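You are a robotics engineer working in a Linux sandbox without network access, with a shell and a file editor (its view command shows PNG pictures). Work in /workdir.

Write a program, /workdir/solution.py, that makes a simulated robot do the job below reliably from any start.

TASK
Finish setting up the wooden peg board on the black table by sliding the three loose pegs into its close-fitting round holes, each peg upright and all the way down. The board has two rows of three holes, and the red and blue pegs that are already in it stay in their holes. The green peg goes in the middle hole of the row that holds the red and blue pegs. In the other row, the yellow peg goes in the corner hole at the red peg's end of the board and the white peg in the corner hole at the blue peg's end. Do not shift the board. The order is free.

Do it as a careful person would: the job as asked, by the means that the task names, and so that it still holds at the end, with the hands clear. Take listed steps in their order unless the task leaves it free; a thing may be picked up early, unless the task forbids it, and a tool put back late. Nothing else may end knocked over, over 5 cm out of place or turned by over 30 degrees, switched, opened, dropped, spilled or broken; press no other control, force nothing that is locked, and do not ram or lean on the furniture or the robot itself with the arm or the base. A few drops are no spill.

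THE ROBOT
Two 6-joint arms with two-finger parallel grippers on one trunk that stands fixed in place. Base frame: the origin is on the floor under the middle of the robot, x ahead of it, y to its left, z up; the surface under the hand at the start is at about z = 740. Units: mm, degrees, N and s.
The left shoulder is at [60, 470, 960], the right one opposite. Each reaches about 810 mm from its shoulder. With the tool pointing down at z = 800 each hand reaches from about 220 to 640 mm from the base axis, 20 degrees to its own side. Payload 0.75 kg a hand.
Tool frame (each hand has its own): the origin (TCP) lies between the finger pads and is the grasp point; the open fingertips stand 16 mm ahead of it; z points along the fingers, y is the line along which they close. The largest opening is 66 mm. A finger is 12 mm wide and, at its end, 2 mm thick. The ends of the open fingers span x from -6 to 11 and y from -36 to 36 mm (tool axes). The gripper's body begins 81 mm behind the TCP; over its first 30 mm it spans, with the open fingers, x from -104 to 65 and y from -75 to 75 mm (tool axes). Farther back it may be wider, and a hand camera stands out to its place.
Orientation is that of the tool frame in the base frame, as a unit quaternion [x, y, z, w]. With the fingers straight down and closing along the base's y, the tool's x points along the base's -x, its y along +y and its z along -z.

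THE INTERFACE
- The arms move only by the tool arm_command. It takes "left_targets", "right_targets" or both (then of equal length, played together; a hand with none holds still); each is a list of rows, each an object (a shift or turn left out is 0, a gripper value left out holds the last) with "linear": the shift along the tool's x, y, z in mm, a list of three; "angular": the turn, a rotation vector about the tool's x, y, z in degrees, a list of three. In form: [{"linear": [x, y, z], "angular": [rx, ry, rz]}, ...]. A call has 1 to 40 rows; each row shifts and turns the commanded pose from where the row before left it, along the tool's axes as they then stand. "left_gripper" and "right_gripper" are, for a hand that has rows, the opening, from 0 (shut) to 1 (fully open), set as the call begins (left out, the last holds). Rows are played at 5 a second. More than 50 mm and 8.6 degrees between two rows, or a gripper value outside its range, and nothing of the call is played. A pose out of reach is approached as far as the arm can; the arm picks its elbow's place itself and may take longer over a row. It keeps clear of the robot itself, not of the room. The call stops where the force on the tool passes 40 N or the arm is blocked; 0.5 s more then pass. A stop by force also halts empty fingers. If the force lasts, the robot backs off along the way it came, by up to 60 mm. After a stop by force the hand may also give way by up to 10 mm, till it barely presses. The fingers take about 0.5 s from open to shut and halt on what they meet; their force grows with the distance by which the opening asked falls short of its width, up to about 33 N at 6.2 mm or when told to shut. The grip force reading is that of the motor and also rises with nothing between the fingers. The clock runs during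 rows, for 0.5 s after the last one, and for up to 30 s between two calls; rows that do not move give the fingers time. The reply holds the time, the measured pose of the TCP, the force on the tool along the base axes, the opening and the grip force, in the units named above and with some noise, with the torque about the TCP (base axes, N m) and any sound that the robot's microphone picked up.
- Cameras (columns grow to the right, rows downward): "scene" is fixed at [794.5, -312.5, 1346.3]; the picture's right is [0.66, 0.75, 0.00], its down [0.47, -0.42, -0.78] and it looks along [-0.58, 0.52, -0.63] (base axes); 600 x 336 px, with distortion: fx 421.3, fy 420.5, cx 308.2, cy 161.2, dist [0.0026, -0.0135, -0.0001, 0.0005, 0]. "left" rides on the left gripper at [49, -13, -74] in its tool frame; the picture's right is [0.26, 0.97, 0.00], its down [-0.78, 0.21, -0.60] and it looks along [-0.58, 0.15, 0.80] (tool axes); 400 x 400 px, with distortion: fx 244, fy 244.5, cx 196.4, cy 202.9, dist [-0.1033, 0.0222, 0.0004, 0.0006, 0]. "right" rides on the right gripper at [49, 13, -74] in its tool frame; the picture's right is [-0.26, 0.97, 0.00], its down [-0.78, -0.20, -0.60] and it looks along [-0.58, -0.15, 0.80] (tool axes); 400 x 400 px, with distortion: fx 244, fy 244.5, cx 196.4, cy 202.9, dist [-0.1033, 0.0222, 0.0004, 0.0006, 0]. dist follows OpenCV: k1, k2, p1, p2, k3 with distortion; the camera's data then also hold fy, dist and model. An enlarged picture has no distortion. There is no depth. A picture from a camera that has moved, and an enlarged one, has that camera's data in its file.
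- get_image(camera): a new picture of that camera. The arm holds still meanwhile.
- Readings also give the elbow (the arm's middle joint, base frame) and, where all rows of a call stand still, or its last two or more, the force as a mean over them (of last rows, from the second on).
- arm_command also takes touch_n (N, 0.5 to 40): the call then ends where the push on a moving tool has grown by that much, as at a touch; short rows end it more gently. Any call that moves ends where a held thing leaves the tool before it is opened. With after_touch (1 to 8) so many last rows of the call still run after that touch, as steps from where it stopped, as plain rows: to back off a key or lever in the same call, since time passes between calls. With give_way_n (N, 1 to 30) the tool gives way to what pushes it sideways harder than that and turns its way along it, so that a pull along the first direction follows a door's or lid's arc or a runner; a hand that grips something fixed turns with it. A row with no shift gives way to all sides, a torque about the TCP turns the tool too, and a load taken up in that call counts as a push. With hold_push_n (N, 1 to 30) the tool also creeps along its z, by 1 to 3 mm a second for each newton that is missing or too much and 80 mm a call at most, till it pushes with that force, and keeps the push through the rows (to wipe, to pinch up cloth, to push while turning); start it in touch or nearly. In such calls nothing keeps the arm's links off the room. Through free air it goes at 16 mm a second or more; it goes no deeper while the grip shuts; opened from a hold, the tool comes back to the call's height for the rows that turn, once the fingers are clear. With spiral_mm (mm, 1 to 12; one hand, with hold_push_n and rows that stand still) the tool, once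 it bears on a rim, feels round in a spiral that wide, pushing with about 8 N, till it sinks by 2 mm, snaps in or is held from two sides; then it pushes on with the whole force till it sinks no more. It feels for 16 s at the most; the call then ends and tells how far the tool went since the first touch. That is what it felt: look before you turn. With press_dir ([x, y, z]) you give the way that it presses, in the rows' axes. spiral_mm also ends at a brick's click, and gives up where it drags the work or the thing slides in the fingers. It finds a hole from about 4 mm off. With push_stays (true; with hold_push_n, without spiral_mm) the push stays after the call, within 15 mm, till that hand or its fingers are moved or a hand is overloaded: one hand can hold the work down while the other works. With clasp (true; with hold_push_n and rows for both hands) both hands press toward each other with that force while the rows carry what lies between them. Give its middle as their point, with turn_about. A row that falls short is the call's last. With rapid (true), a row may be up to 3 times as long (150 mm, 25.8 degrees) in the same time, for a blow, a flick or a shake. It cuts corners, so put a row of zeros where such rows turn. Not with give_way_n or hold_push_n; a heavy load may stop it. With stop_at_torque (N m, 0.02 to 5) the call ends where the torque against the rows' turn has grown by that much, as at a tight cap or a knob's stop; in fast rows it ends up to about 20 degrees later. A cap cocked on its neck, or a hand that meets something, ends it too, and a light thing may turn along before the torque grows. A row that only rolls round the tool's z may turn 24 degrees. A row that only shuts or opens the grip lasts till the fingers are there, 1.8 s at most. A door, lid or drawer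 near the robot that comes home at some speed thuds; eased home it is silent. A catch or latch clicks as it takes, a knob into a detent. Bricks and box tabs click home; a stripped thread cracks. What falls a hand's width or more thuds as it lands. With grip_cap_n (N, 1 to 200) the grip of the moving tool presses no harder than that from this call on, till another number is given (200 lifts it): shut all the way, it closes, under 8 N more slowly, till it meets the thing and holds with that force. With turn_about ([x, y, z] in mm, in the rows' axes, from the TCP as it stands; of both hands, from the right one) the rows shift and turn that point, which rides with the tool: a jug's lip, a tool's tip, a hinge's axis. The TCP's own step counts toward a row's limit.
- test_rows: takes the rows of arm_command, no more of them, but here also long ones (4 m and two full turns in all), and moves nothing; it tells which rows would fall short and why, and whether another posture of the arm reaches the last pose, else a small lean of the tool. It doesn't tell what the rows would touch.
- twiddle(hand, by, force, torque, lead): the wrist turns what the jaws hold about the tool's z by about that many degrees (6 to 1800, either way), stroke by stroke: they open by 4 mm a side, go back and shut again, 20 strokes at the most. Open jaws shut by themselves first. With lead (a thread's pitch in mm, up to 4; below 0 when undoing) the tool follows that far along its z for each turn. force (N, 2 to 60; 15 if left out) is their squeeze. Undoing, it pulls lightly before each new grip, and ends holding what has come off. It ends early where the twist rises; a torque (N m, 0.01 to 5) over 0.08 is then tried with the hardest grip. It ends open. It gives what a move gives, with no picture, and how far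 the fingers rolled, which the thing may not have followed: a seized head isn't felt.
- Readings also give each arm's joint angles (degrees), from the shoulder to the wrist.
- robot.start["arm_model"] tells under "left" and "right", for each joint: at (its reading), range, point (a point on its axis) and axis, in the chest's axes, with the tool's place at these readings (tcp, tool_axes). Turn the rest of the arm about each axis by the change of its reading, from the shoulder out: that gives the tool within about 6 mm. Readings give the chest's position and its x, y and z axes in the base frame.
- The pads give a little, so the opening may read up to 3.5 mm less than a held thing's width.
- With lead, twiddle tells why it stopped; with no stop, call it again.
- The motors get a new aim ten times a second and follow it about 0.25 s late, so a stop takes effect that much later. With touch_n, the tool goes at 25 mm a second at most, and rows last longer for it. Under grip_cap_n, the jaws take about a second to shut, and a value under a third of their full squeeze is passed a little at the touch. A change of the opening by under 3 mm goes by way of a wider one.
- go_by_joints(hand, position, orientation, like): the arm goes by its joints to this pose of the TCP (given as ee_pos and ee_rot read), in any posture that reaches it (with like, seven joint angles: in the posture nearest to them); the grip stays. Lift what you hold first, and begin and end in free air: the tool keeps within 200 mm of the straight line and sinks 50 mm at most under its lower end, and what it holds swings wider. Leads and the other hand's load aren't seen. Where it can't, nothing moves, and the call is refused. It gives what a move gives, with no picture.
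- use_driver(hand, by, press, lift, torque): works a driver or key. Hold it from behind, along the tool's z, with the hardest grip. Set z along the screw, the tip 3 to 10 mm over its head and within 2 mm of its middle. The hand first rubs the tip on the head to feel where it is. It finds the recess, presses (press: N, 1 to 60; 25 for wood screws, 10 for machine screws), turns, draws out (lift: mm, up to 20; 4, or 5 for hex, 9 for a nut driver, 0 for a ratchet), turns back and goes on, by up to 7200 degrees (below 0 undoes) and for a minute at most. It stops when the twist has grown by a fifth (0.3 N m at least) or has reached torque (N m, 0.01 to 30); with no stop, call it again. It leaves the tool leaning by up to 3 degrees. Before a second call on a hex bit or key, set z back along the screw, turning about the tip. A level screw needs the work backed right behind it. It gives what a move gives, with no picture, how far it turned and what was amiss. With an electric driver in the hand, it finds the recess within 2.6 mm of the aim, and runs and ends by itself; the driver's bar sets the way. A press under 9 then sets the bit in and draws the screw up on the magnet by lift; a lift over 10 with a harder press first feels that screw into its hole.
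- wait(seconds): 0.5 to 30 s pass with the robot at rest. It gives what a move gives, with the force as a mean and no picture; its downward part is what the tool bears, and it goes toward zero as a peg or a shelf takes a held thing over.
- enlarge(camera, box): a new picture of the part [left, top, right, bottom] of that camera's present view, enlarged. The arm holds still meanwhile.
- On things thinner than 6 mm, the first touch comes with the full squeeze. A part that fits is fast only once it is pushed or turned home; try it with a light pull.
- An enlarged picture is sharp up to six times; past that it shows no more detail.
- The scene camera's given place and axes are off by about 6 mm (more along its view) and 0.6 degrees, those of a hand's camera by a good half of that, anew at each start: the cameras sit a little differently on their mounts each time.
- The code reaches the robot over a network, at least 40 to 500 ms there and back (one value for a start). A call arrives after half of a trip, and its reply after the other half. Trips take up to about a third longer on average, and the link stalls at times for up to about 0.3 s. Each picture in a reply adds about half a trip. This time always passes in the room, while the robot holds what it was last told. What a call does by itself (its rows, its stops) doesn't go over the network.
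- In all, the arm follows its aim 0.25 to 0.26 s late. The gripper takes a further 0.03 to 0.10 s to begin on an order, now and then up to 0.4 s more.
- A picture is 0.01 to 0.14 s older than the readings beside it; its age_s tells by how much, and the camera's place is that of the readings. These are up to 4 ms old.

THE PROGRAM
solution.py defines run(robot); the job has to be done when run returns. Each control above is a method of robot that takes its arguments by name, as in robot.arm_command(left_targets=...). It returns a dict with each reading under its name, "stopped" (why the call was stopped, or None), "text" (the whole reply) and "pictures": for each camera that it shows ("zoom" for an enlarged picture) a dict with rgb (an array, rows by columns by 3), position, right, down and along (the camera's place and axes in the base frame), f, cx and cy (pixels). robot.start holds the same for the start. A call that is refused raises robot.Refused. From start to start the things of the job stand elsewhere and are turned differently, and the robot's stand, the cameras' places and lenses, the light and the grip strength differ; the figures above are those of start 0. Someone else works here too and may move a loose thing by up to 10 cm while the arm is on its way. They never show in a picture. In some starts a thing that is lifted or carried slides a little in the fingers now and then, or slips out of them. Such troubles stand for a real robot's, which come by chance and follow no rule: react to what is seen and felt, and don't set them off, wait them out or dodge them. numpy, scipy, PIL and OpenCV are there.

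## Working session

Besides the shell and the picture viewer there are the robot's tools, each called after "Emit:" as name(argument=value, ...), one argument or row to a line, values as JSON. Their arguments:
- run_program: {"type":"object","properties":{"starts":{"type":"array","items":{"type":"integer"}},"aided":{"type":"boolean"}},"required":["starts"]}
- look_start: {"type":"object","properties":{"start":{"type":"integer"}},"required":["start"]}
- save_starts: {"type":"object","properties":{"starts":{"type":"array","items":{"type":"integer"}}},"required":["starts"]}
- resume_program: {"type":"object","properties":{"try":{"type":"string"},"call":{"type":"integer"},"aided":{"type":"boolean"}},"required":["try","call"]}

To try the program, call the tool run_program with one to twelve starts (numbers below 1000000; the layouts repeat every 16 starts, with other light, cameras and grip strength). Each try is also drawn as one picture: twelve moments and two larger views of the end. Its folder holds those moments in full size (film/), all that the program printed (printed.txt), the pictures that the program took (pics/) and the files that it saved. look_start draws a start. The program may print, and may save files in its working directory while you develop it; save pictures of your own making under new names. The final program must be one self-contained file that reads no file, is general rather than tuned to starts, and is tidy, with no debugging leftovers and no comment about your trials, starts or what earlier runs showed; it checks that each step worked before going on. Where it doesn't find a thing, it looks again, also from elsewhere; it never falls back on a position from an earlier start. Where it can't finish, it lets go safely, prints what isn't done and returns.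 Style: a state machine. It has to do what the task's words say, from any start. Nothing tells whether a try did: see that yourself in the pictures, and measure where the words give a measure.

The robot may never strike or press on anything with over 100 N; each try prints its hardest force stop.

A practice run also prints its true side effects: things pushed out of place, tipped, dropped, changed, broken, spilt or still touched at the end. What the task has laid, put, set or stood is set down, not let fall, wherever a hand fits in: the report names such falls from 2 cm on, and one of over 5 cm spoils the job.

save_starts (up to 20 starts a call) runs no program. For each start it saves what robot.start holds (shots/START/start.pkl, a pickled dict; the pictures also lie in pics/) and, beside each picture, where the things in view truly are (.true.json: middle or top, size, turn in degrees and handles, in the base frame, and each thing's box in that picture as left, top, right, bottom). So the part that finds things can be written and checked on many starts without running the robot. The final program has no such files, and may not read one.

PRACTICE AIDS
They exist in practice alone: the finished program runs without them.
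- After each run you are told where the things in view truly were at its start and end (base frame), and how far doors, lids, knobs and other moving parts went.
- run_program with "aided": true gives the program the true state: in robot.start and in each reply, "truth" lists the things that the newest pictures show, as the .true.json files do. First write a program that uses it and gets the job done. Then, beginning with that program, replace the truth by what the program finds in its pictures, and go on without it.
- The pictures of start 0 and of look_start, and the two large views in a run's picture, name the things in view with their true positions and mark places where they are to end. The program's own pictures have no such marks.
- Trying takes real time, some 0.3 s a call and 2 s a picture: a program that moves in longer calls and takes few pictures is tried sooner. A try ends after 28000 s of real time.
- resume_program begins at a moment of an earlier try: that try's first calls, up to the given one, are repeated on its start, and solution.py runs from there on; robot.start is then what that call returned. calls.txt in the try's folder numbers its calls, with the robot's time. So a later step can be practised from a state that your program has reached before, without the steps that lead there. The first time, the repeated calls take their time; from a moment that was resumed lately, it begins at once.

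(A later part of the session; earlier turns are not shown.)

```bash
cd /workdir; cat src/3_layout.py
```

```text
# ---------------------------------------------------------------- what stands where, and how to get at it

def middle(frame):
    return apply(frame, PEG_MIDDLE)


def stands(frame):
    return abs(frame[2, 2]) > 0.7


def resting(frame):
    """A measured peg, set exactly upright or exactly level."""
    if stands(frame):
        return placing(np.eye(3), PEG_MIDDLE, middle(frame))
    return lying(middle(frame), bearing(frame[:3, 2]))


def grip_at(lean):
    """A peg's pose in the tool frame, when it is held near its top by a tool of that lean. A lying peg is
    held nearer to the fingertips, to keep them off the table."""
    pinch = PINCH + 2.5 * UP * (lean >= RAISING_LEANS[0])
    return inv(placing(tool_rotation(0, lean), pinch, PEG_HOLD))


def lying(place, azimuth):
    return placing(tool_rotation(azimuth, 90), PEG_MIDDLE, place)


def other_way_up(frame):
    return frame @ pose(turn([0, 180, 0]), PEG_LENGTH * UP)


class Layout:
    """The board, the pegs in it, and the loose pegs as last seen."""

    def __init__(self):
        self.board, self.seated, self.loose = None, list(FIXED), {}

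    def missing(self):
        return [colour for colour in LOOSE if colour not in self.seated]

    def pegs(self, but=None):
        return ([self.board.seat(name) for name in self.seated]
                + [frame for colour, frame in self.loose.items() if colour != but])

    def level_at(self, point):
        on_board = self.board is not None and self.board.distance(point) == 0
        return BOARD_Z if on_board else TABLE_Z

    def in_order(self, colour):
        """Whether a loose peg stands on the table."""
        return stands(self.loose[colour]) and self.level_at(middle(self.loose[colour])) == TABLE_Z

    def sunk(self, frame):
        """How deep a peg's foot is in the board."""
        depth = BOARD_Z - frame[2, 3]
        return depth if depth > 3 and stands(frame) and self.level_at(frame[:3, 3]) == BOARD_Z else 0.0

    def has_room(self, place, colour):
        """Whether no other peg is in the way of one that is to stand at a place."""
        axes = np.vstack([apply(frame, np.outer(np.linspace(5, 55, 6), UP)) for frame in self.pegs(but=colour)])
        return norm((axes - place)[:, :2], axis=1).min() > 2 * PEG_RADIUS + 3

    def candidates(self, view, colour, least=0.4):
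        """Poses in which the view may show that peg, on the table or on the board, the best first."""
        found = [(match + 0.2 * stands(frame), frame)
                 for level in (TABLE_Z, BOARD_Z) for match, frame in find_pegs(view, colour, level)
                 if match > least and self.level_at(middle(frame)) == level
                 and np.all((WORK_AREA[0] < middle(frame)[:2]) & (middle(frame)[:2] < WORK_AREA[1]))]
        return [frame for _, frame in sorted(found, key=lambda fit: -fit[0])]

    def clearance(self, tool, opening, colour):
        """The gap between a hand and everything but that peg."""
        finger = FINGER_POINTS + [0, opening / 2, 0]
        points = np.vstack([apply(tool, finger), apply(tool, finger * [1, -1, 1]), apply(tool, PALM_POINTS) - 8 * UP])
        if points[:, 2].min() < TABLE_Z - 4:
            return 0.0
        gaps = [norm(np.maximum(points[:, [0, 2]] - SHELF_EDGE, 0), axis=1),
                self.board.distance(points[points[:, 2] < BOARD_Z - 4])]
        for frame in self.pegs(but=colour):
            local = apply(inv(frame), points) - PEG_MIDDLE
            outside = np.column_stack([norm(local[:, :2], axis=1), np.abs(local[:, 2])]) - [PEG_RADIUS, PEG_LENGTH / 2]
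            gaps.append(norm(np.maximum(outside, 0), axis=1))
        return np.concatenate(gaps).min()

    def best_tool(self, chain, colour, frame, grip, opening):
        """The cost and the pose of the best way to hold a peg at `frame` with that grip."""
        options = []
        for spin in range(0, 360, 10 if stands(frame) else 180):
            tool = frame @ pose(turn(spin * UP)) @ inv(grip)
            spare = chain.spare_reach(tool)
            if spare > LEAST_SPARE_REACH and tool[2, 2] < 0:
                gap = self.clearance(tool, opening, colour)
                askew = abs(wrapped(bearing(tool[:3, 1]) - 90 - bearing(tool[:3, 3] - chain.shoulder)))
                if gap > 1.5:
                    options.append((0.15 * max(0, 70 - spare) + max(0, 11 - gap) + 0.06 * askew, tool))
        options.sort(key=lambda option: option[0])
        return next((option for option in options if chain.posture(option[1]) is not None), (np.inf, None))

    def route(self, start, goal, colour):
        """A way for a hanging peg, round the other pegs: its corners, from start to goal."""
        posts = np.array([middle(frame) for frame in self.pegs(but=colour)]) * [1, 1, 0] + goal[2] * UP
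        nodes = np.vstack([start, goal, *(post + ring(1.15 * ROUTE_GAP, 10) for post in posts)])
        share = np.linspace(0, 1, 24)[:, None]
        lines = nodes[:, None, None] + share * (nodes[None, :, None] - nodes[:, None, None])
        gaps = np.min([norm(lines - post, axis=-1) for post in posts], axis=0)
        crowding = (np.maximum(ROUTE_GAP - gaps, 0) ** 2).mean(-1)
        costs = norm(nodes[:, None] - nodes, axis=-1) * (1 + crowding / 10) + 8
        towards = shortest_path(costs, indices=1, return_predecessors=True)[1]
        way = [0]
        while way[-1] != 1:
            way.append(towards[way[-1]])
        return nodes[way]
```

```bash
cd /workdir; head -c 29000 src/4_job.py
```

```text
# ---------------------------------------------------------------- the job

MISHAPS = (Interrupted, cv2.error, ValueError)  # a move that fails, or a picture that cannot be fitted


class Job:
    """The state machine. Each state does one step, checks it and returns the next state."""

    def __init__(self, robot):
        self.robot = robot
        self.arms = [Arm(robot, side) for side in ("left", "right")]
        self.layout = Layout()
        self.scene_error = np.zeros(3)
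        self.mirages, self.spots = [], []
        self.surveys, self.approaches, self.decisions = 0, dict.fromkeys(LOOSE, 0), 0
        self.arm, self.inspectors, self.peg_seen, self.board_seen = self.arms[0], set(), False, False
        self.colour, self.grip, self.planned_grip = None, None, None
        self.taking, self.origin, self.putting, self.rest = None, None, None, None

    def run(self):
        state, mishaps = self.survey, 0
        for _ in range(MOST_STATES):
            try:
                state = state()
            except MISHAPS as reason:
                print(f"A step was cut short: {reason}")
                state, mishaps = self.recover, mishaps + 1
            if state is None or mishaps > MOST_MISHAPS:
                break
        self.finish()

    def finish(self):
        """Let go of what is still held, get the hands clear and tell what is not done."""
        steps = [self.put_back, self.swing, self.set_down, self.release] if self.gripping() else []
        for step in [*steps, self.park_all]:
            try:
                step()
            except MISHAPS as reason:
                print(f"A step was cut short: {reason}")
        for colour in self.layout.missing():
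            print(f"Not done: the {colour} peg is not in its hole.")

    # ------------------------------------------------------------ states

    def survey(self):
        """With the arms out of the way, find the board and the loose pegs."""
        self.surveys += 1
        if self.surveys > MOST_SURVEYS:
            return None
        self.park_all()
        layout = self.layout
        layout.loose, board, self.inspectors = {}, None, set()
        for view in self.overviews():
            board = board or find_board(view, layout.seated)
            layout.board = board or layout.board
            self.note_pegs(view, [colour for colour in layout.missing() if colour not in layout.loose])
            if board and len(layout.loose) == len(layout.missing()):
                break
        return self.survey if layout.board is None else self.choose

    def choose(self):
        """Take the next peg for which there is a way, once that arm has inspected the board."""
        layout = self.layout
        wanted = [colour for colour in layout.missing() if self.approaches[colour] < MOST_APPROACHES]
        for colour in sorted((colour for colour in wanted if colour in layout.loose), key=layout.in_order):
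            frame = layout.loose[colour]
            blocked = layout.in_order(colour) and not layout.has_room(layout.board.mouth(colour), colour)
            plan = not blocked and (self.direct_plan(colour, frame) or self.relay_plan(colour, frame))
            if plan:
                self.colour, (_, self.arm, self.grip, self.taking) = colour, plan
                return self.approach if self.arm in self.inspectors else self.inspect
        if not self.inspectors:
            self.arm = max(self.arms, key=lambda arm: arm.chain.spare_reach(self.board_lookout(arm)))
            return self.inspect
        return self.survey if wanted else None

    def inspect(self):
        """Measure the board from above, see which pegs are home and renew the places of the others."""
        arm, layout = self.arm, self.layout
        self.park_all(but=arm)
        self.withdraw(arm)
        arm.set_opening(FULL_OPENING)
        arm.travel(self.board_lookout(arm))
        view = arm.look()
        if not self.see_board(view):
            return self.survey
        found = {(colour, hole): peg_in_hole(view, layout.board, hole, colour, layout.seated)
                 for colour, hole in itertools.product(LOOSE, HOLE_OF) if hole not in FIXED}
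        found = {pair: frame for pair, frame in found.items() if frame is not None}
        home = [colour for (colour, hole), frame in found.items() if hole == colour and layout.sunk(frame) > HOME_DEPTH]
        self.inspectors.add(arm)
        layout.seated = [*FIXED, *home]
        layout.loose = {colour: frame for colour, frame in layout.loose.items() if colour not in home}
        if layout.missing():
            self.check_scene()
            self.note_pegs(view, [colour for colour in layout.missing() if colour not in layout.loose])
        layout.loose.update({colour: frame for (colour, hole), frame in found.items() if not {colour, hole} & {*home}})
        return self.choose

    def approach(self):
        """Come down on the peg along the fingers, looking at it on the way."""
        arm, colour = self.arm, self.colour
        self.approaches[colour] += 1
        self.park_all(but=arm)
        arm.set_opening(PICK_OPENING)
        for back, allowed in ((115, 35), (50, 18), (0, 11)):
            arm.travel(arm.chain.within_reach(self.taking @ pose(position=-back * UP)), stride=25 if back > 50 else 12)
            expected = self.taking @ self.grip
            frame = self.see_peg(arm.look(), expected)
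            if frame is None:
                self.mirages.append((colour, middle(expected)))
                return self.survey
            self.layout.loose[colour] = frame
            if norm(middle(frame) - middle(expected)) > allowed or angle_between(frame[:3, 2], expected[:3, 2]) > 20:
                self.withdraw(arm)
                return self.choose
            self.taking = shifted(self.taking, apply(frame, PEG_HOLD) - apply(expected, PEG_HOLD))
        return self.grasp

    def grasp(self):
        arm, layout = self.arm, self.layout
        arm.settle(self.taking, PINCH, across=1.2, height=3.0 if stands(layout.loose[self.colour]) else 2.0)
        self.grip = inv(arm.tool) @ self.taking @ self.grip
        self.grip[1, 3] -= middle(self.grip)[1]
        self.taking, self.decisions = arm.tool, 0
        self.origin = layout.loose.pop(self.colour)
        arm.squeeze = LIGHT_GRIP if layout.sunk(self.origin) else FIRM_GRIP
        arm.set_opening(0)
        place = middle(self.origin)
        if not self.gripping():
            return self.recover
        if layout.level_at(place) == TABLE_Z:
            self.spots.append(place)
        return self.lift

    def lift(self):
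        """Raise the peg clear of the board's top, and see how it sits in the fingers."""
        rise = CARRY_Z + PEG_RADIUS * (not stands(self.peg())) - self.peg()[2, 3]
        if rise > 4:
            self.arm.slide(rise * UP, self.grip[:3, 3])
        self.arm.squeeze = FIRM_GRIP
        return self.decide if self.watch() else self.recover

    def decide(self):
        """Held as it is, the peg goes into its hole, or else on to the table to be taken anew, or else back."""
        colour = self.colour
        self.decisions += 1
        self.planned_grip, self.rest, self.putting = self.grip, None, None
        if self.decisions <= 6 and angle_between(self.grip[:3, 2], -UP) < LEANS[-1] + 8:
            self.putting = self.into_hole(self.arm, colour, self.grip)[1]
        if self.putting is None and self.decisions <= 9:
            _, self.rest, self.putting = self.best_rest(self.arm, colour, self.grip, self.rests(colour))
        if self.putting is None:
            return self.put_back
        return self.carry if stands(self.peg()) and stands(self.putting @ self.grip) else self.swing

    def swing(self):
        """High above the other things, turn the peg as it is to go down and take it to its place."""
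        arm, centre = self.arm, middle(self.grip)
        for tool in (arm.tool, self.putting):
            aloft = shifted(tool, (TURNING_Z - apply(tool, centre)[2]) * UP)
            arm.travel(arm.chain.within_reach(aloft), centre, stride=12)
        if not self.watch():
            return self.recover
        return self.decide if self.rest is None or self.has_slid() else self.set_down

    def carry(self):
        """Take the peg to its place leg by leg, low over the table and round the other pegs."""
        arm = self.arm
        for _ in range(12):
            foot, here = self.grip[:3, 3], self.peg()[:3, 3]
            goal = self.layout.board.seat(self.colour) if self.rest is None else self.rest
            place = np.append(goal[:2, 3], CARRY_Z)
            final = self.holding(pose(position=place), self.putting)
            if norm((place - here)[:2]) < 8 and norm(difference(final, arm.tool)[3:]) < 8:
                return self.align if self.rest is None else self.set_down
            way = self.layout.route(np.append(here[:2], CARRY_Z), place, self.colour)
            legs = norm(np.diff(way, axis=0), axis=1) + 0.01
            length = min(legs[0], 90.0)
            turning = turn(difference(final, arm.tool)[3:] * length / legs.sum())
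            corner = way[0] + (way[1] - way[0]) * length / legs[0]
            arm.travel(placing(turning @ arm.tool[:3, :3], foot, corner), foot, stride=12)
            if not self.watch():
                return self.recover
            if self.has_slid():
                break
        return self.lift

    def align(self):
        """Bring the peg's foot on to the shoulder's arc into the hole, till the camera finds no more to correct.
        From here on the grip is light, so that the peg yields and not the board."""
        arm = self.arm
        arm.squeeze = LIGHT_GRIP
        for attempt in range(5):
            arc = arm.arc(self.grip[:3, 3])
            hover = self.layout.board.mouth(self.colour) + np.append((HOVER_GAP - CROSSING_GAP) * arc, HOVER_GAP)
            arm.settle(self.holding(pose(position=hover), arm.tool), self.grip[:3, 3], 0.5, 3.5, arc)
            if not self.watch():
                return self.recover
            way = self.way_to_hole()
            miss = norm(way[:2] - (way[2] + CROSSING_GAP) * arc)
            if self.has_slid() or miss > 12 or not (self.peg_seen and self.board_seen):
                break
            if miss < 0.6 + 0.1 * attempt and angle_between(self.peg()[:3, 2], UP) < 2.8:
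                return self.enter
        return self.lift

    def enter(self):
        """Dip the peg's foot into the hole, and see whether it went in or stands on the rim."""
        for _ in range(3):
            if self.way_to_hole()[2] < ENTRY_DEPTH - 1.8:
                self.arm.dip(ENTRY_DEPTH - self.way_to_hole()[2], self.grip[:3, 3])
        self.planned_grip = self.grip
        if not self.watch():
            return self.recover
        return self.insert if self.entered() else self.lift

    def insert(self):
        """Slide the peg down to the bottom of its hole."""
        foot = self.planned_grip[:3, 3]
        for _ in range(3):
            sideways = self.layout.board.mouth(self.colour) - apply(self.arm.tool, foot)
            self.arm.slide(np.append(sideways[:2], self.way_to_hole()[2] - HOLE_DEPTH), foot)
            if not self.watch():
                return self.recover
            if not self.entered():
                break
            if self.way_to_hole()[2] > HOME_DEPTH:
                self.layout.seated.append(self.colour)
                return self.release
        return self.lift

    def put_back(self):
        """With nowhere else to go, the peg returns to the place that it was taken from."""
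        self.rest, self.putting = self.origin, self.holding(self.origin, self.taking)
        return self.swing

    def set_down(self):
        """Lower the peg, with a light grip, till it is on the table."""
        foot = self.grip[:3, 3]
        self.arm.settle(shifted(self.holding(self.rest, self.putting), 15 * UP), foot, across=4.0, height=5.0)
        if not self.watch():
            return self.recover
        self.arm.squeeze = LIGHT_GRIP
        for _ in range(4):
            gap = apply(self.peg(), PEG)[:, 2].min() - self.layout.level_at(middle(self.peg()))
            if gap < 1.5 or self.arm.slide(-max(gap, 3.5) * UP, foot) < 1:
                break
        self.layout.loose[self.colour] = resting(self.peg())
        return self.release

    def release(self):
        self.arm.squeeze, self.inspectors = FIRM_GRIP, set()
        self.arm.set_opening(max(PLACE_OPENING, self.arm.opening + 12))
        self.withdraw(self.arm)
        return self.inspect

    def recover(self):
        """After a mishap: go on with a peg that is still held, or else let go and look anew."""
        if self.gripping():
            return self.lift
        return self.survey if self.layout.board is None else self.release

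    # ------------------------------------------------------------ moving and holding

    def withdraw(self, arm):
        height = FREE_Z - arm.tool[2, 3]
        if height > 12:
            arm.travel(arm.chain.within_reach(shifted(arm.tool, height * UP)), stride=12)

    def park_all(self, but=None):
        for arm in self.arms:
            place = arm.chain.shoulder * [0, 0.96, 0] + [330, 0, 1000]
            if arm is not but and norm(arm.tool[:3, 3] - place) > 40:
                self.withdraw(arm)
                arm.travel(pose(tool_rotation(0, 0), place))

    def board_lookout(self, arm):
        centre = self.layout.board.frame[:3, 3]
        for lean in range(5, 50, 5):
            tool = placing(tool_rotation(bearing(centre - arm.chain.shoulder), lean), np.array([-14, 0, 185]), centre)
            if arm.chain.spare_reach(tool) > 30:
                break
        return tool

    def gripping(self):
        return 13 < self.arm.opening < 23

    def peg(self):
        return self.arm.tool @ self.grip

    def way_to_hole(self):
        """From the held peg's foot to the middle of its hole's rim."""
        return self.layout.board.mouth(self.colour) - self.peg()[:3, 3]

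    def entered(self):
        return self.peg_seen and self.way_to_hole()[2] > 3.2

    def has_slid(self):
        change = difference(self.grip, self.planned_grip)
        return norm(change[:3]) > 7 or angle_between(self.grip[:3, 2], self.planned_grip[:3, 2]) > 8

    def holding(self, frame, like):
        """The tool pose, turned as little as can be from `like`, that has the gripped peg at `frame`."""
        rotation = turn_onto(like[:3, :3] @ self.grip[:3, 2], frame[:3, 2]) @ like[:3, :3]
        return placing(rotation, self.grip[:3, 3], frame[:3, 3])

    # ------------------------------------------------------------ planning

    def into_hole(self, arm, colour, grip):
        """(cost, tool pose) to have a peg in its hole with that grip."""
        layout = self.layout
        if not layout.has_room(layout.board.mouth(colour), colour):
            return np.inf, None
        return layout.best_tool(arm.chain, colour, layout.board.seat(colour), grip, PLACE_OPENING)

    def takings(self, colour, frame, leans):
        """(cost, arm, grip, tool pose) for each way to take a peg with one of these leans. A lying peg may be
        met a little askew: the closing fingers turn it."""
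        ends, skews = ([frame], [0]) if stands(frame) else ([frame, other_way_up(frame)], [0, -14, 14])
        for skew, arm, end, lean in itertools.product(skews, self.arms, ends, leans):
            grip, pinched = grip_at(lean), placing(turn(skew * UP) @ end[:3, :3], PEG_HOLD, apply(end, PEG_HOLD))
            cost, tool = self.layout.best_tool(arm.chain, colour, pinched, grip, PICK_OPENING)
            if tool is not None:
                yield 0.5 * cost + 0.25 * (lean + abs(skew)) + 2 * (arm not in self.inspectors), arm, grip, tool

    def direct_plan(self, colour, frame):
        """The best way to take a standing peg so that it can go straight into its hole, or None."""
        return cheapest((cost + self.into_hole(arm, colour, grip)[0], arm, grip, tool)
                        for cost, arm, grip, tool in self.takings(colour, frame, LEANS if stands(frame) else ()))

    def relay_plan(self, colour, frame):
        """The best way to take a peg so that it can be stood, or at least laid, in a better place, or None."""
        rests = self.rests(colour, middle(frame))
        for leans in [SHIFTING_LEANS] if stands(frame) else [RAISING_LEANS, LAYING_LEANS]:
            plan = cheapest((cost + self.best_rest(arm, colour, grip, rests)[0], arm, grip, tool)
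                            for cost, arm, grip, tool in self.takings(colour, frame, leans))
            if plan:
                return plan
        return None

    def rests(self, colour, *more):
        """(cost, pose) to leave a peg on the table where pegs have been, so that it can be taken again."""
        layout, rests = self.layout, []
        for rank, spot in enumerate([*self.spots, *more]):
            spot, room = np.append(spot[:2], TABLE_Z), layout.board.distance(spot)
            if room > 20 and layout.has_room(spot, colour):
                cost, frame = 2 * rank + 0.1 * max(0, 60 - room), pose(position=spot)
                rests.append((cost + 50 * (self.direct_plan(colour, frame) is None), frame))
                frames = [lying(spot + PEG_RADIUS * UP, azimuth) for azimuth in range(0, 360, 30) if room > 40]
                rests += [(cost + 100, frame) for frame in frames if any(self.takings(colour, frame, RAISING_LEANS))]
        return sorted(rests, key=lambda rest: rest[0])

    def best_rest(self, arm, colour, grip, rests):
        """(cost, the peg's pose, tool pose) of the best of these rests for that grip."""
        best = (np.inf, None, None)
        for cost, frame in rests:
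            if cost < best[0]:
                effort, tool = self.layout.best_tool(arm.chain, colour, frame, grip, PICK_OPENING)
                best = min(best, (cost + effort, frame, tool), key=lambda option: option[0])
        return best

    # ------------------------------------------------------------ looking

    def scene(self):
        view = View(self.robot.get_image(camera="scene")["pictures"]["scene"])
        view.camera = shifted(view.camera, -self.scene_error)
        return view

    def overviews(self):
        """The scene camera's view, then the hand cameras' from several places."""
        yield self.scene()
        for arm in self.arms:
            self.park_all(but=arm)
            side = np.sign(arm.chain.shoulder[1])
            for x, y in ((290, 260), (290, 20), (470, 120), (470, 300)):
                arm.travel(pose(tool_rotation(0, 0), [x, side * y, 980]))
                yield arm.look()

    def note_pegs(self, view, colours):
        for colour in colours:
            for frame in self.layout.candidates(view, colour, max(0.66 - 0.06 * self.surveys, 0.4)):
                if sum(name == colour and norm(place - middle(frame)) < 30 for name, place in self.mirages) < 2:
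                    self.layout.loose[colour] = frame
                    break

    def check_scene(self):
        """Learn the scene camera's error from the measured board, and renew the loose pegs' places."""
        view = self.scene()
        board = find_board(view, self.layout.seated)
        if board is not None and board.red_side == self.layout.board.red_side:
            error = (board.frame - self.layout.board.frame)[:3, 3] * [1, 1, 0]
            self.scene_error += error
            view.camera = shifted(view.camera, -error)
        self.note_pegs(view, self.layout.missing())

    def board_guesses(self, view, others, fresh):
        """Where the board may be in a hand's view, and how far that may be off."""
        layout = self.layout
        if fresh:
            yield layout.board, (2.0, 0.5)
        board, match = match_board(view, layout.board, layout.seated, others, reach=12.0 if fresh else 36.0)
        if match > 0.4:
            yield board, (6.0, 3.0)
        board = find_board(view, layout.seated)
        if board is not None:
            yield board, (6.0, 3.0)

    def see_board(self, view, others=(), fresh=False):
        """Measure the board in a hand's view. Tells whether it was there."""
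        best, best_agreement = None, 0.65
        for guess, doubt in self.board_guesses(view, others, fresh):
            board, agreement = fit_board(view, guess, self.layout.seated, others, doubt)
            agreement -= 0.002 * min(norm((board.frame - self.layout.board.frame)[:3, 3]), 70)
            if agreement > best_agreement and angle_between(board.frame[:3, 2], UP) < 10:
                best, best_agreement = board, agreement
            if best_agreement > 0.82:
                break
        if best is not None:
            self.layout.board = best.moved(self.arm.level(view, best.frame, BOARD_Z))
        return best is not None

    def see_peg(self, view, expected):
        """The pose of the chosen peg in a hand's view, or None."""
        layout, fits = self.layout, []
        others = [apply(frame, PEG) for frame in layout.pegs(but=self.colour)]
        for guess in [expected, *layout.candidates(view, self.colour)[:4]]:
            fits.append(fit_peg(view, self.colour, guess, around(view, guess, 6.0), (5.0, 2.0),
                                in_front(view, others, guess), layout.sunk(guess)))
            if fits[-1][1] > 0.85:
                break
        frame, agreement = max(fits, key=lambda fit: fit[1])
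        if agreement < 0.5:
            return None
        if layout.sunk(frame):
            return frame
        return resting(other_way_up(frame) if frame[:3, 2] @ expected[:3, 2] < 0 and not stands(frame) else frame)

    def watch(self):
        """Measure the peg in the fingers, and the board if it is in view. Tells whether the peg is there."""
        if not self.gripping():
            return False
        view = self.arm.look()
        peg = view.tool @ self.grip
        cases = ((in_fingers(view, peg, 1.6, 3.5), self.layout.sunk(peg)), (in_fingers(view, peg, 24, 42), 0.0))
        fits = [fit_peg(view, self.colour, peg, trials, (1.5, 3.0), (), sunk) for trials, sunk in cases]
        frame, agreement = max(fits, key=lambda fit: fit[1])
        self.peg_seen = agreement > 0.45
        if self.peg_seen:
            self.grip = inv(view.tool) @ frame
        near = self.layout.board.distance(peg[:3, 3]) < 80 and stands(peg) and stands(view.tool)
        self.board_seen = near and self.see_board(view, [apply(view.tool @ self.grip, PEG)], fresh=True)
        return self.gripping()


def cheapest(plans):
    return min((plan for plan in plans if plan[0] < np.inf), key=lambda plan: plan[0], default=None)


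def run(robot):
    Job(robot).run()
```

View /workdir/runs/029_start300000/film.png

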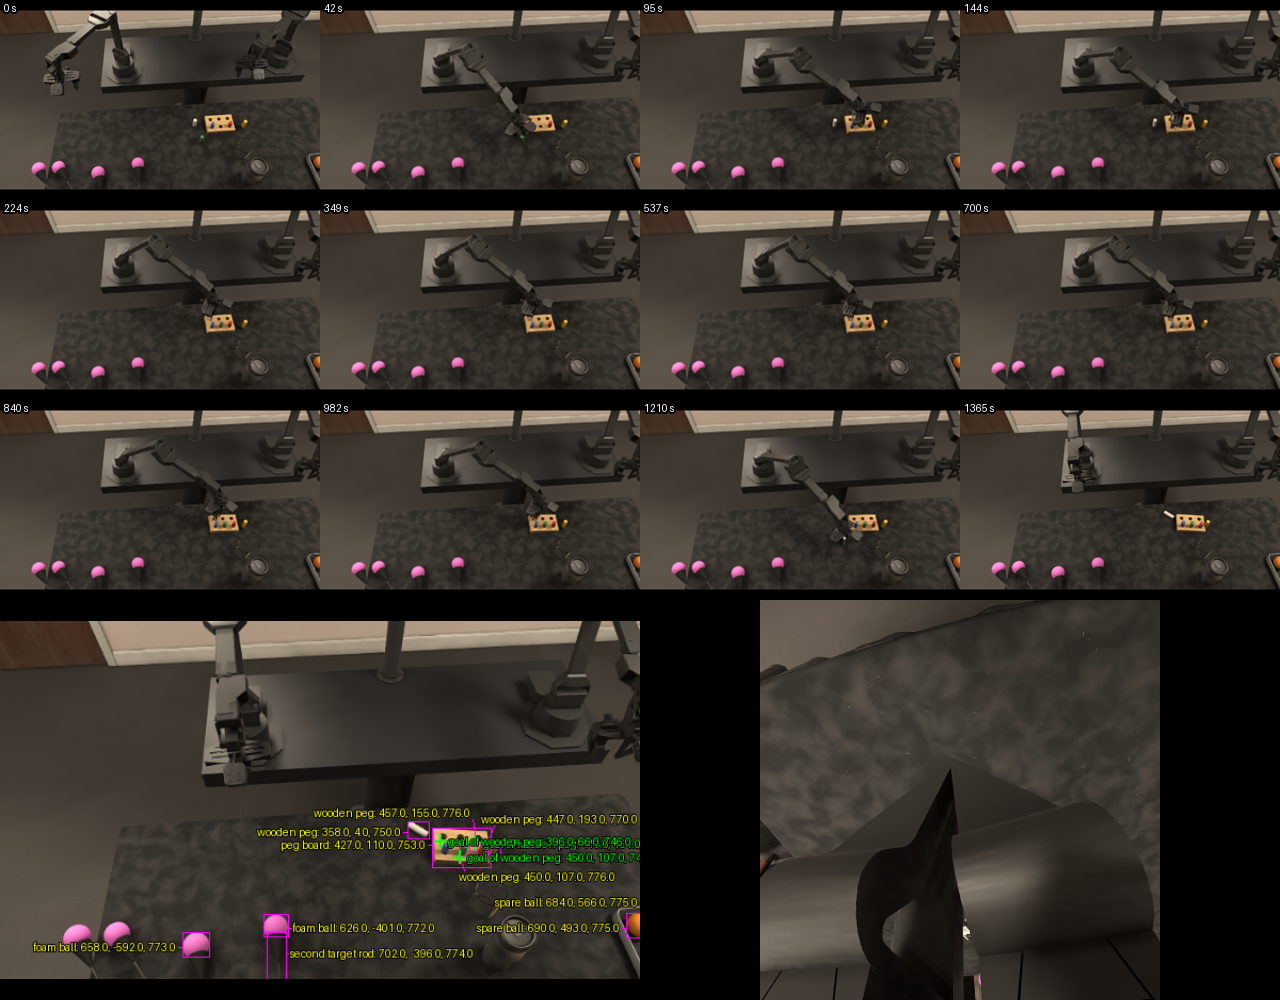

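```bash
cd /workdir; head -80 runs/029_start300000/calls.txt | cut -c1-200; cat dev/tail.py; cat build.sh; ls runs/029_start300000/pics | wc -l
```

```text
1 5.8 s arm_command
2 9.5 s arm_command
3 9.6 s get_image
4 13.8 s arm_command
5 13.9 s get_image
6 18.0 s arm_command
7 18.1 s get_image
8 23.6 s arm_command
9 25.1 s arm_command
10 30.4 s arm_command
11 30.6 s get_image
12 31.2 s get_image
13 33.7 s arm_command
14 36.6 s arm_command
15 36.8 s get_image
16 39.4 s arm_command
17 39.6 s get_image
18 42.3 s arm_command
19 42.4 s get_image
20 45.5 s arm_command
21 47.2 s arm_command
22 50.3 s arm_command
23 50.4 s get_image
24 54.3 s arm_command
25 54.4 s get_image
26 57.9 s arm_command
27 58.0 s get_image
28 60.5 s arm_command
29 63.4 s arm_command
30 66.2 s arm_command
31 69.1 s arm_command
32 72.0 s arm_command
33 73.6 s arm_command
34 76.5 s arm_command
35 79.3 s arm_command
36 79.5 s get_image
37 83.0 s arm_command
38 85.9 s arm_command
39 88.8 s arm_command
40 91.6 s arm_command
41 94.5 s arm_command
42 97.3 s arm_command
43 99.0 s arm_command
44 100.7 s arm_command
45 100.8 s get_image
46 103.1 s arm_command
47 106.0 s arm_command
48 108.8 s arm_command
49 111.7 s arm_command
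50 114.6 s arm_command
51 117.4 s arm_command
52 120.3 s arm_command
53 123.2 s arm_command
54 123.3 s get_image
55 126.8 s arm_command
56 129.7 s arm_command
57 132.6 s arm_command
58 135.4 s arm_command
59 138.3 s arm_command
60 141.1 s arm_command
61 141.3 s get_image
62 144.0 s arm_command
63 144.1 s get_image
64 146.7 s arm_command
65 146.8 s get_image
66 149.1 s arm_command
67 152.2 s arm_command
68 153.9 s arm_command
69 156.1 s arm_command
70 156.3 s get_image
71 157.1 s get_image
72 160.0 s arm_command
73 163.1 s arm_command
74 163.2 s get_image
75 167.0 s arm_command
76 167.2 s get_image
77 170.6 s arm_command
78 170.7 s get_image
79 174.3 s arm_command
80 177.2 s arm_command


# ======== development hooks
import pickle as _pk, time as _tm, traceback as _tb
np.set_printoptions(suppress=True, linewidth=220, precision=1)
_LOG = []; _T = [0.0]; _CUR = [None]; _LINES = []
def _say(*a):
    _LINES.append(f"[{_T[0]:.0f}] " + " ".join(str(x) for x in a))
def _vd(v):
    if not hasattr(v, "_id"):
        v._id = len(_LOG); _LOG.append(("view", dict(rgb=v.rgb, focal=v.focal, centre=v.centre, dist=v.distortion, camera=v.camera.copy(), tool=None if v.tool is None else v.tool.copy(), opening=v.opening)))
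    return v._id
def _plain(x):
    if isinstance(x, Board): return ("Board", x.frame.copy(), x.red_side)
    if isinstance(x, (list, tuple)): return [_plain(y) for y in x]
    return x.copy() if isinstance(x, np.ndarray) else x
def _wrapf(name, fmt):
    f = globals()[name]
    def g(view, *a, **k):
        i = _vd(view); cam = view.camera.copy(); pa = _plain([None if isinstance(x, np.ndarray) and x.ndim == 3 else x for x in a]); r = f(view, *a, **k)
        _LOG.append((name, dict(view=i, camera=cam, args=pa, kw=k, res=_plain(r), state=_CUR[0], t=_T[0])))
        _say("   ", name, f"v{i}", fmt(a, r)); return r
    globals()[name] = g
_wrapf("fit_peg", lambda a, r: f"{a[0]} {r[0][:3,3]} d{r[0][:3,3]-a[1][:3,3]} ax{np.degrees(r[0][:2,2])} ag {r[1]:.2f}")
_wrapf("fit_board", lambda a, r: f"{r[0].frame[:3,3]} n{np.degrees(r[0].frame[:2,2])} yaw {bearing(r[0].frame[:3,0]):.1f} ag {r[1]:.2f}")
_wrapf("find_board", lambda a, r: None if r is None else r.frame[:3, 3])
def _wraps(name):
    f = getattr(Job, name)
    def g(self):
        _CUR[0] = name
        _say(name, self.colour, self.arm and self.arm.side, "" if self.arm is None else f"tcp {self.arm.tool[:3,3]} w {self.arm.opening}", "" if self.grip is None else f"grip {self.grip[:3,3]} {angle_between(self.grip[:3,2],-UP):.1f}")
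        if name in ("enter", "insert", "release") and self.rest is None and self.gripping():
            peg = self.arm.tool @ self.grip
            _say("    foot-mouth", peg[:3, 3] - self.layout.board.mouth(self.colour), "tilt", np.degrees(peg[:2, 2]))
            for extra in _EXTRA: extra(self, name)
        if name == "choose": _say("    loose", {c: (middle(f).round().tolist(), "up" if stands(f) else "LYING") for c, f in self.layout.loose.items()}, self.layout.seated[2:])
        if len(_STATES) > 250: raise RuntimeError("DEV STATE LIMIT")
        _STATES.append(name); return f(self)
    g.__name__ = name; setattr(Job, name, g)
_STATES = []; _EXTRA = []
for _n in [n for n in "survey inspect choose approach grasp lift decide carry align enter insert set_down release recover finish swing put_back".split() if hasattr(Job, n)]: _wraps(_n)
def _wrapa(name):
    f = getattr(Arm, name)
    def g(self, goal, point=ORIGIN, *a, **k):
        p0 = apply(self.tool, point); u = heading(bearing(p0 - self.chain.shoulder)); B = np.array([u, np.cross(UP, u), UP]); q0 = self.joints
        r = f(self, goal, point, *a, **k); p1 = apply(self.tool, point)
        want = p0 + goal if name == "slide" else p0 + np.append(goal, 0) if name == "trim" else apply(goal, point)
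        ang = "" if name != "travel" else difference(goal, self.tool)[3:]
        _say("      ~", name, "want", B @ (want - p0), "err", B @ (p1 - want), ang, "b", " ".join("%.1f" % x for x in self.bias), "tr %.2f" % self.trail[1], "F%.0f" % norm(_LOG[-1][1].get("rep", {}).get(self.side + "_ft_force", [0])))
        _LOG.append(("move", dict(name=name, state=_CUR[0], want=B @ (want - p0), err=B @ (p1 - want), dq=self.joints - q0, lead=self.aim - self.joints)))
        return r
    setattr(Arm, name, g)
for _n in ("travel", "trim", "slide"): _wrapa(_n)
class _Robot:
    def __init__(s, r): s._r = r; s.start = r.start; s.Refused = r.Refused; s.n = 0; s.np = 0; s.t0 = _tm.time()
    def __getattr__(s, name):
        f = getattr(s._r, name)
        def g(**k):
            s.n += 1
            if s.n > 700 or _tm.time() - s.t0 > 700: raise RuntimeError("DEV LIMIT")
            try: rep = f(**k)
            except s.Refused as e:
                _say("REFUSED", s.n, e); _LOG.append(("refused", dict(kw=k))); raise
            _T[0] = rep.get("t", _T[0]); s.np += bool(rep.get("pictures"))
            _LOG.append(("call", dict(name=name, kw=k, n=s.n, state=_CUR[0], rep={a: b for a, b in rep.items() if a not in ("pictures",)})))
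            if rep.get("stopped"): _say("STOPPED", s.n, rep["stopped"])
            return rep
        return g
_run = run
def run(robot):
    r = _Robot(robot); t0 = _tm.time(); _LOG.append(('start', robot.start))
    try: _run(r)
    except Exception: print(_tb.format_exc()[-1500:])
    _pk.dump(_LOG, open("log.pkl", "wb")); open("trace.txt", "w").write("\n".join(_LINES) + "\n")
    short = dict(survey="S", inspect="i", choose="", approach="A", grasp="G", lift="L", carry="c", align="a", enter="e", insert="I", set_down="D", release="R ", recover="!!", finish="F", decide="", swing="T", put_back="P")
    print("".join(short.get(x, x) for x in _STATES), f"| calls {r.n} pics {r.np} t {_T[0]:.0f} real {_tm.time()-t0:.0f}")
#!/bin/bash
cd /workdir
if [ "$1" = final ]; then cat src/*.py > solution.py; else cat src/*.py dev/tail.py $2 > solution.py; fi
python3 -m py_compile solution.py && wc -l solution.py; rm -rf __pycache__
314
```

```bash
cd /workdir; ./build.sh dev; sed -n 80,260p runs/029_start300000/calls.txt | awk '{printf "%s:%s%s ", $1,$2,substr($4,1,1)}'
```

```text
1501 solution.py
80:177.2a 81:180.1a 82:182.9a 83:185.8a 84:188.6a 85:191.5a 86:194.4a 87:196.0a 88:199.1a 89:199.2g 90:203.0a 91:203.1g 92:205.7a 93:205.8g 94:208.3a 95:210.0a 96:211.7a 97:213.4a 98:215.1a 99:217.9a 100:220.8a 101:223.7a 102:223.8g 103:227.4a 104:229.0a 105:230.7a 106:232.3a 107:232.5g 108:235.9a 109:238.8a 110:241.7a 111:244.5a 112:247.4a 113:250.3a 114:253.1a 115:256.0a 116:256.1g 117:259.9a 118:262.8a 119:265.6a 120:268.5a 121:271.4a 122:274.2a 123:277.1a 124:279.9a 125:280.1g 126:283.6a 127:286.4a 128:289.3a 129:292.2a 130:295.0a 131:297.9a 132:300.8a 133:303.6a 134:303.8g 135:306.8a 136:306.9g 137:309.2a 138:312.1a 139:315.0a 140:317.8a 141:319.5a 142:322.3a 143:324.0a 144:325.7a 145:325.8g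 146:328.4a 147:330.0a 148:331.9a 149:333.5a 150:335.2a 151:336.9a 152:338.5a 153:341.4a 154:341.5g 155:343.9a 156:345.5a 157:347.2a 158:348.9a 159:350.5a 160:352.2a 161:353.9a 162:355.5a 163:355.6g 164:358.0a 165:359.7a 166:361.3a 167:363.0a 168:364.7a 169:367.5a 170:369.2a 171:370.8a 172:371.0g 173:373.6a 174:375.2a 175:378.1a 176:379.7a 177:382.6a 178:385.4a 179:387.1a 180:390.0a 181:390.1g 182:392.9a 183:393.0g 184:396.5a 185:399.4a 186:402.2a 187:405.1a 188:408.0a 189:410.8a 190:413.7a 191:416.6a 192:416.7g 193:420.4a 194:423.3a 195:426.1a 196:429.0a 197:431.9a 198:434.7a 199:437.6a 200:440.5a 201:440.6g 202:444.4a 203:447.3a 204:450.2a 205:453.0a 206:455.9a 207:458.8a 208:461.6a 209:464.5a 210:464.6g 211:468.3a 212:471.2a 213:474.0a 214:476.9a 215:479.8a 216:482.6a 217:485.5a 218:488.4a 219:488.5g 220:492.4a 221:495.2a 222:498.1a 223:499.8a 224:501.6a 225:503.5a 226:505.4a 227:507.2a 228:507.4g 229:510.3a 230:510.4g 231:513.1a 232:514.9a 233:516.8a 234:518.6a 235:520.5a 236:522.4a 237:524.2a 238:526.3a 239:526.4g 240:529.3a 241:531.4a 242:533.4a 243:535.5a 244:537.4a 245:539.2a 246:541.1a 247:543.0a 248:543.1g 249:545.8a 250:547.7a 251:549.6a 252:551.4a 253:553.3a 254:555.2a 255:557.0a 256:558.9a 257:559.0g 258:561.8a 259:563.7a 260:565.6a 
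```

Emit:
run_program(
  starts=[300000,300007],
)

```text
start 300000: the program ran to its end; ended at 209 s after 106 calls; force stops 0; side effects: none; picture: runs/030_start300000/film.png
truly, at the start (base frame, mm): wooden peg middle [518.0, -67.0, 770.0], turned -159.0 degrees; back middle hole top [448.0, 50.0, 746.0], turned -90.0 degrees; wooden peg middle [444.0, 180.0, 770.0], turned -90.0 degrees; front left hole top [400.0, 98.0, 746.0], turned -90.0 degrees; wooden peg middle [416.0, -88.0, 770.0], turned 5.0 degrees; front right hole top [400.0, 2.0, 746.0], turned -90.0 degrees; wooden peg middle [448.0, 98.0, 776.0], turned -90.0 degrees; peg board middle [424.0, 50.0, 753.0], turned -90.0 degrees; wooden peg middle [448.0, 2.0, 776.0], turned -90.0 degrees; tumbler middle [595.0, 130.0, 786.0], turned -90.0 degrees; foam ball middle [614.0, -788.0, 770.0], turned -53.0 degrees; foam ball middle [620.0, -877.0, 783.0], turned -57.0 degrees; foam ball middle [658.0, -592.0, 773.0], turned -75.0 degrees; lid middle [730.0, 130.0, 900.0], turned -60.0 degrees; fourth target rod middle [697.0, -727.0, 772.0], turned to 0.0 degrees (shut 0.0, open 8.0)
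truly, at the end (base frame, mm): wooden peg middle [448.0, 50.0, 776.0], turned -126.0 degrees; back middle hole top [448.0, 50.0, 746.0], turned -90.0 degrees; wooden peg middle [400.0, 98.0, 776.0], turned -97.0 degrees; front left hole top [400.0, 98.0, 746.0], turned -90.0 degrees; wooden peg middle [400.0, 2.0, 776.0], turned 13.0 degrees; front right hole top [400.0, 2.0, 746.0], turned -90.0 degrees; foam ball middle [626.0, -401.0, 772.0], turned -87.0 degrees; foam ball middle [658.0, -592.0, 773.0], turned -75.0 degrees; spare ball middle [690.0, 493.0, 775.0], turned -90.0 degrees; wooden peg middle [449.0, 98.0, 776.0], turned -90.0 degrees; spare ball middle [684.0, 566.0, 775.0], turned -90.0 degrees; second target rod middle [702.0, -396.0, 774.0], turned to 0.0 degrees (shut 0.0, open 8.0)
truly, parts that move: fourth target rod turns from 0 (shut) to 8 (open) degrees: 0 at the start, 0 to 0 on the way, 0 at the end; second target rod turns from 0 (shut) to 8 (open) degrees: 0 at the start, 0 to 0 on the way, 0 at the end; first target rod turns from 0 (shut) to 8 (open) degrees: -0 at the start, -0 to -0 on the way, -0 at the end
SiAGLcaeIR iAGLcaeIR iiAGLcaeIR iF | calls 106 pics 39 t 209 real 154

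start 300007: the program ran to its end; ended at 333 s after 149 calls; force stops 0; side effects: none; picture: runs/030_start300007/film.png
truly, at the start (base frame, mm): wooden peg middle [408.0, -194.0, 770.0], turned -33.0 degrees; back middle hole top [354.0, 40.0, 746.0], turned -90.0 degrees; wooden peg middle [350.0, 170.0, 770.0], turned -90.0 degrees; front left hole top [306.0, 88.0, 746.0], turned -90.0 degrees; wooden peg middle [289.0, -81.0, 770.0], turned 70.0 degrees; front right hole top [306.0, -8.0, 746.0], turned -90.0 degrees; wooden peg middle [354.0, -8.0, 776.0], turned -90.0 degrees; peg board middle [330.0, 40.0, 753.0], turned -90.0 degrees; wooden peg middle [354.0, 88.0, 776.0], turned -90.0 degrees; tumbler middle [595.0, 30.0, 786.0], turned -90.0 degrees; lid middle [730.0, 30.0, 900.0], turned -60.0 degrees; travel mug middle [730.0, 30.0, 816.0], turned -60.0 degrees
truly, at the end (base frame, mm): wooden peg middle [354.0, 40.0, 776.0], turned -8.0 degrees; back middle hole top [354.0, 40.0, 746.0], turned -90.0 degrees; wooden peg middle [306.0, 88.0, 776.0], turned -95.0 degrees; front left hole top [306.0, 88.0, 746.0], turned -90.0 degrees; wooden peg middle [306.0, -8.0, 776.0], turned 61.0 degrees; front right hole top [306.0, -8.0, 746.0], turned -90.0 degrees; foam ball middle [626.0, -501.0, 772.0], turned -87.0 degrees; wooden peg middle [354.0, 88.0, 776.0], turned -90.0 degrees; second target rod middle [702.0, -496.0, 774.0], turned to 0.0 degrees (shut 0.0, open 8.0)
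truly, parts that move: second target rod turns from 0 (shut) to 8 (open) degrees: 0 at the start, 0 to 0 on the way, 0 at the end
SiAGLcaeIR iAGLcaeIR iiAGLcaeLcaeIR iF | calls 149 pics 45 t 333 real 253
```

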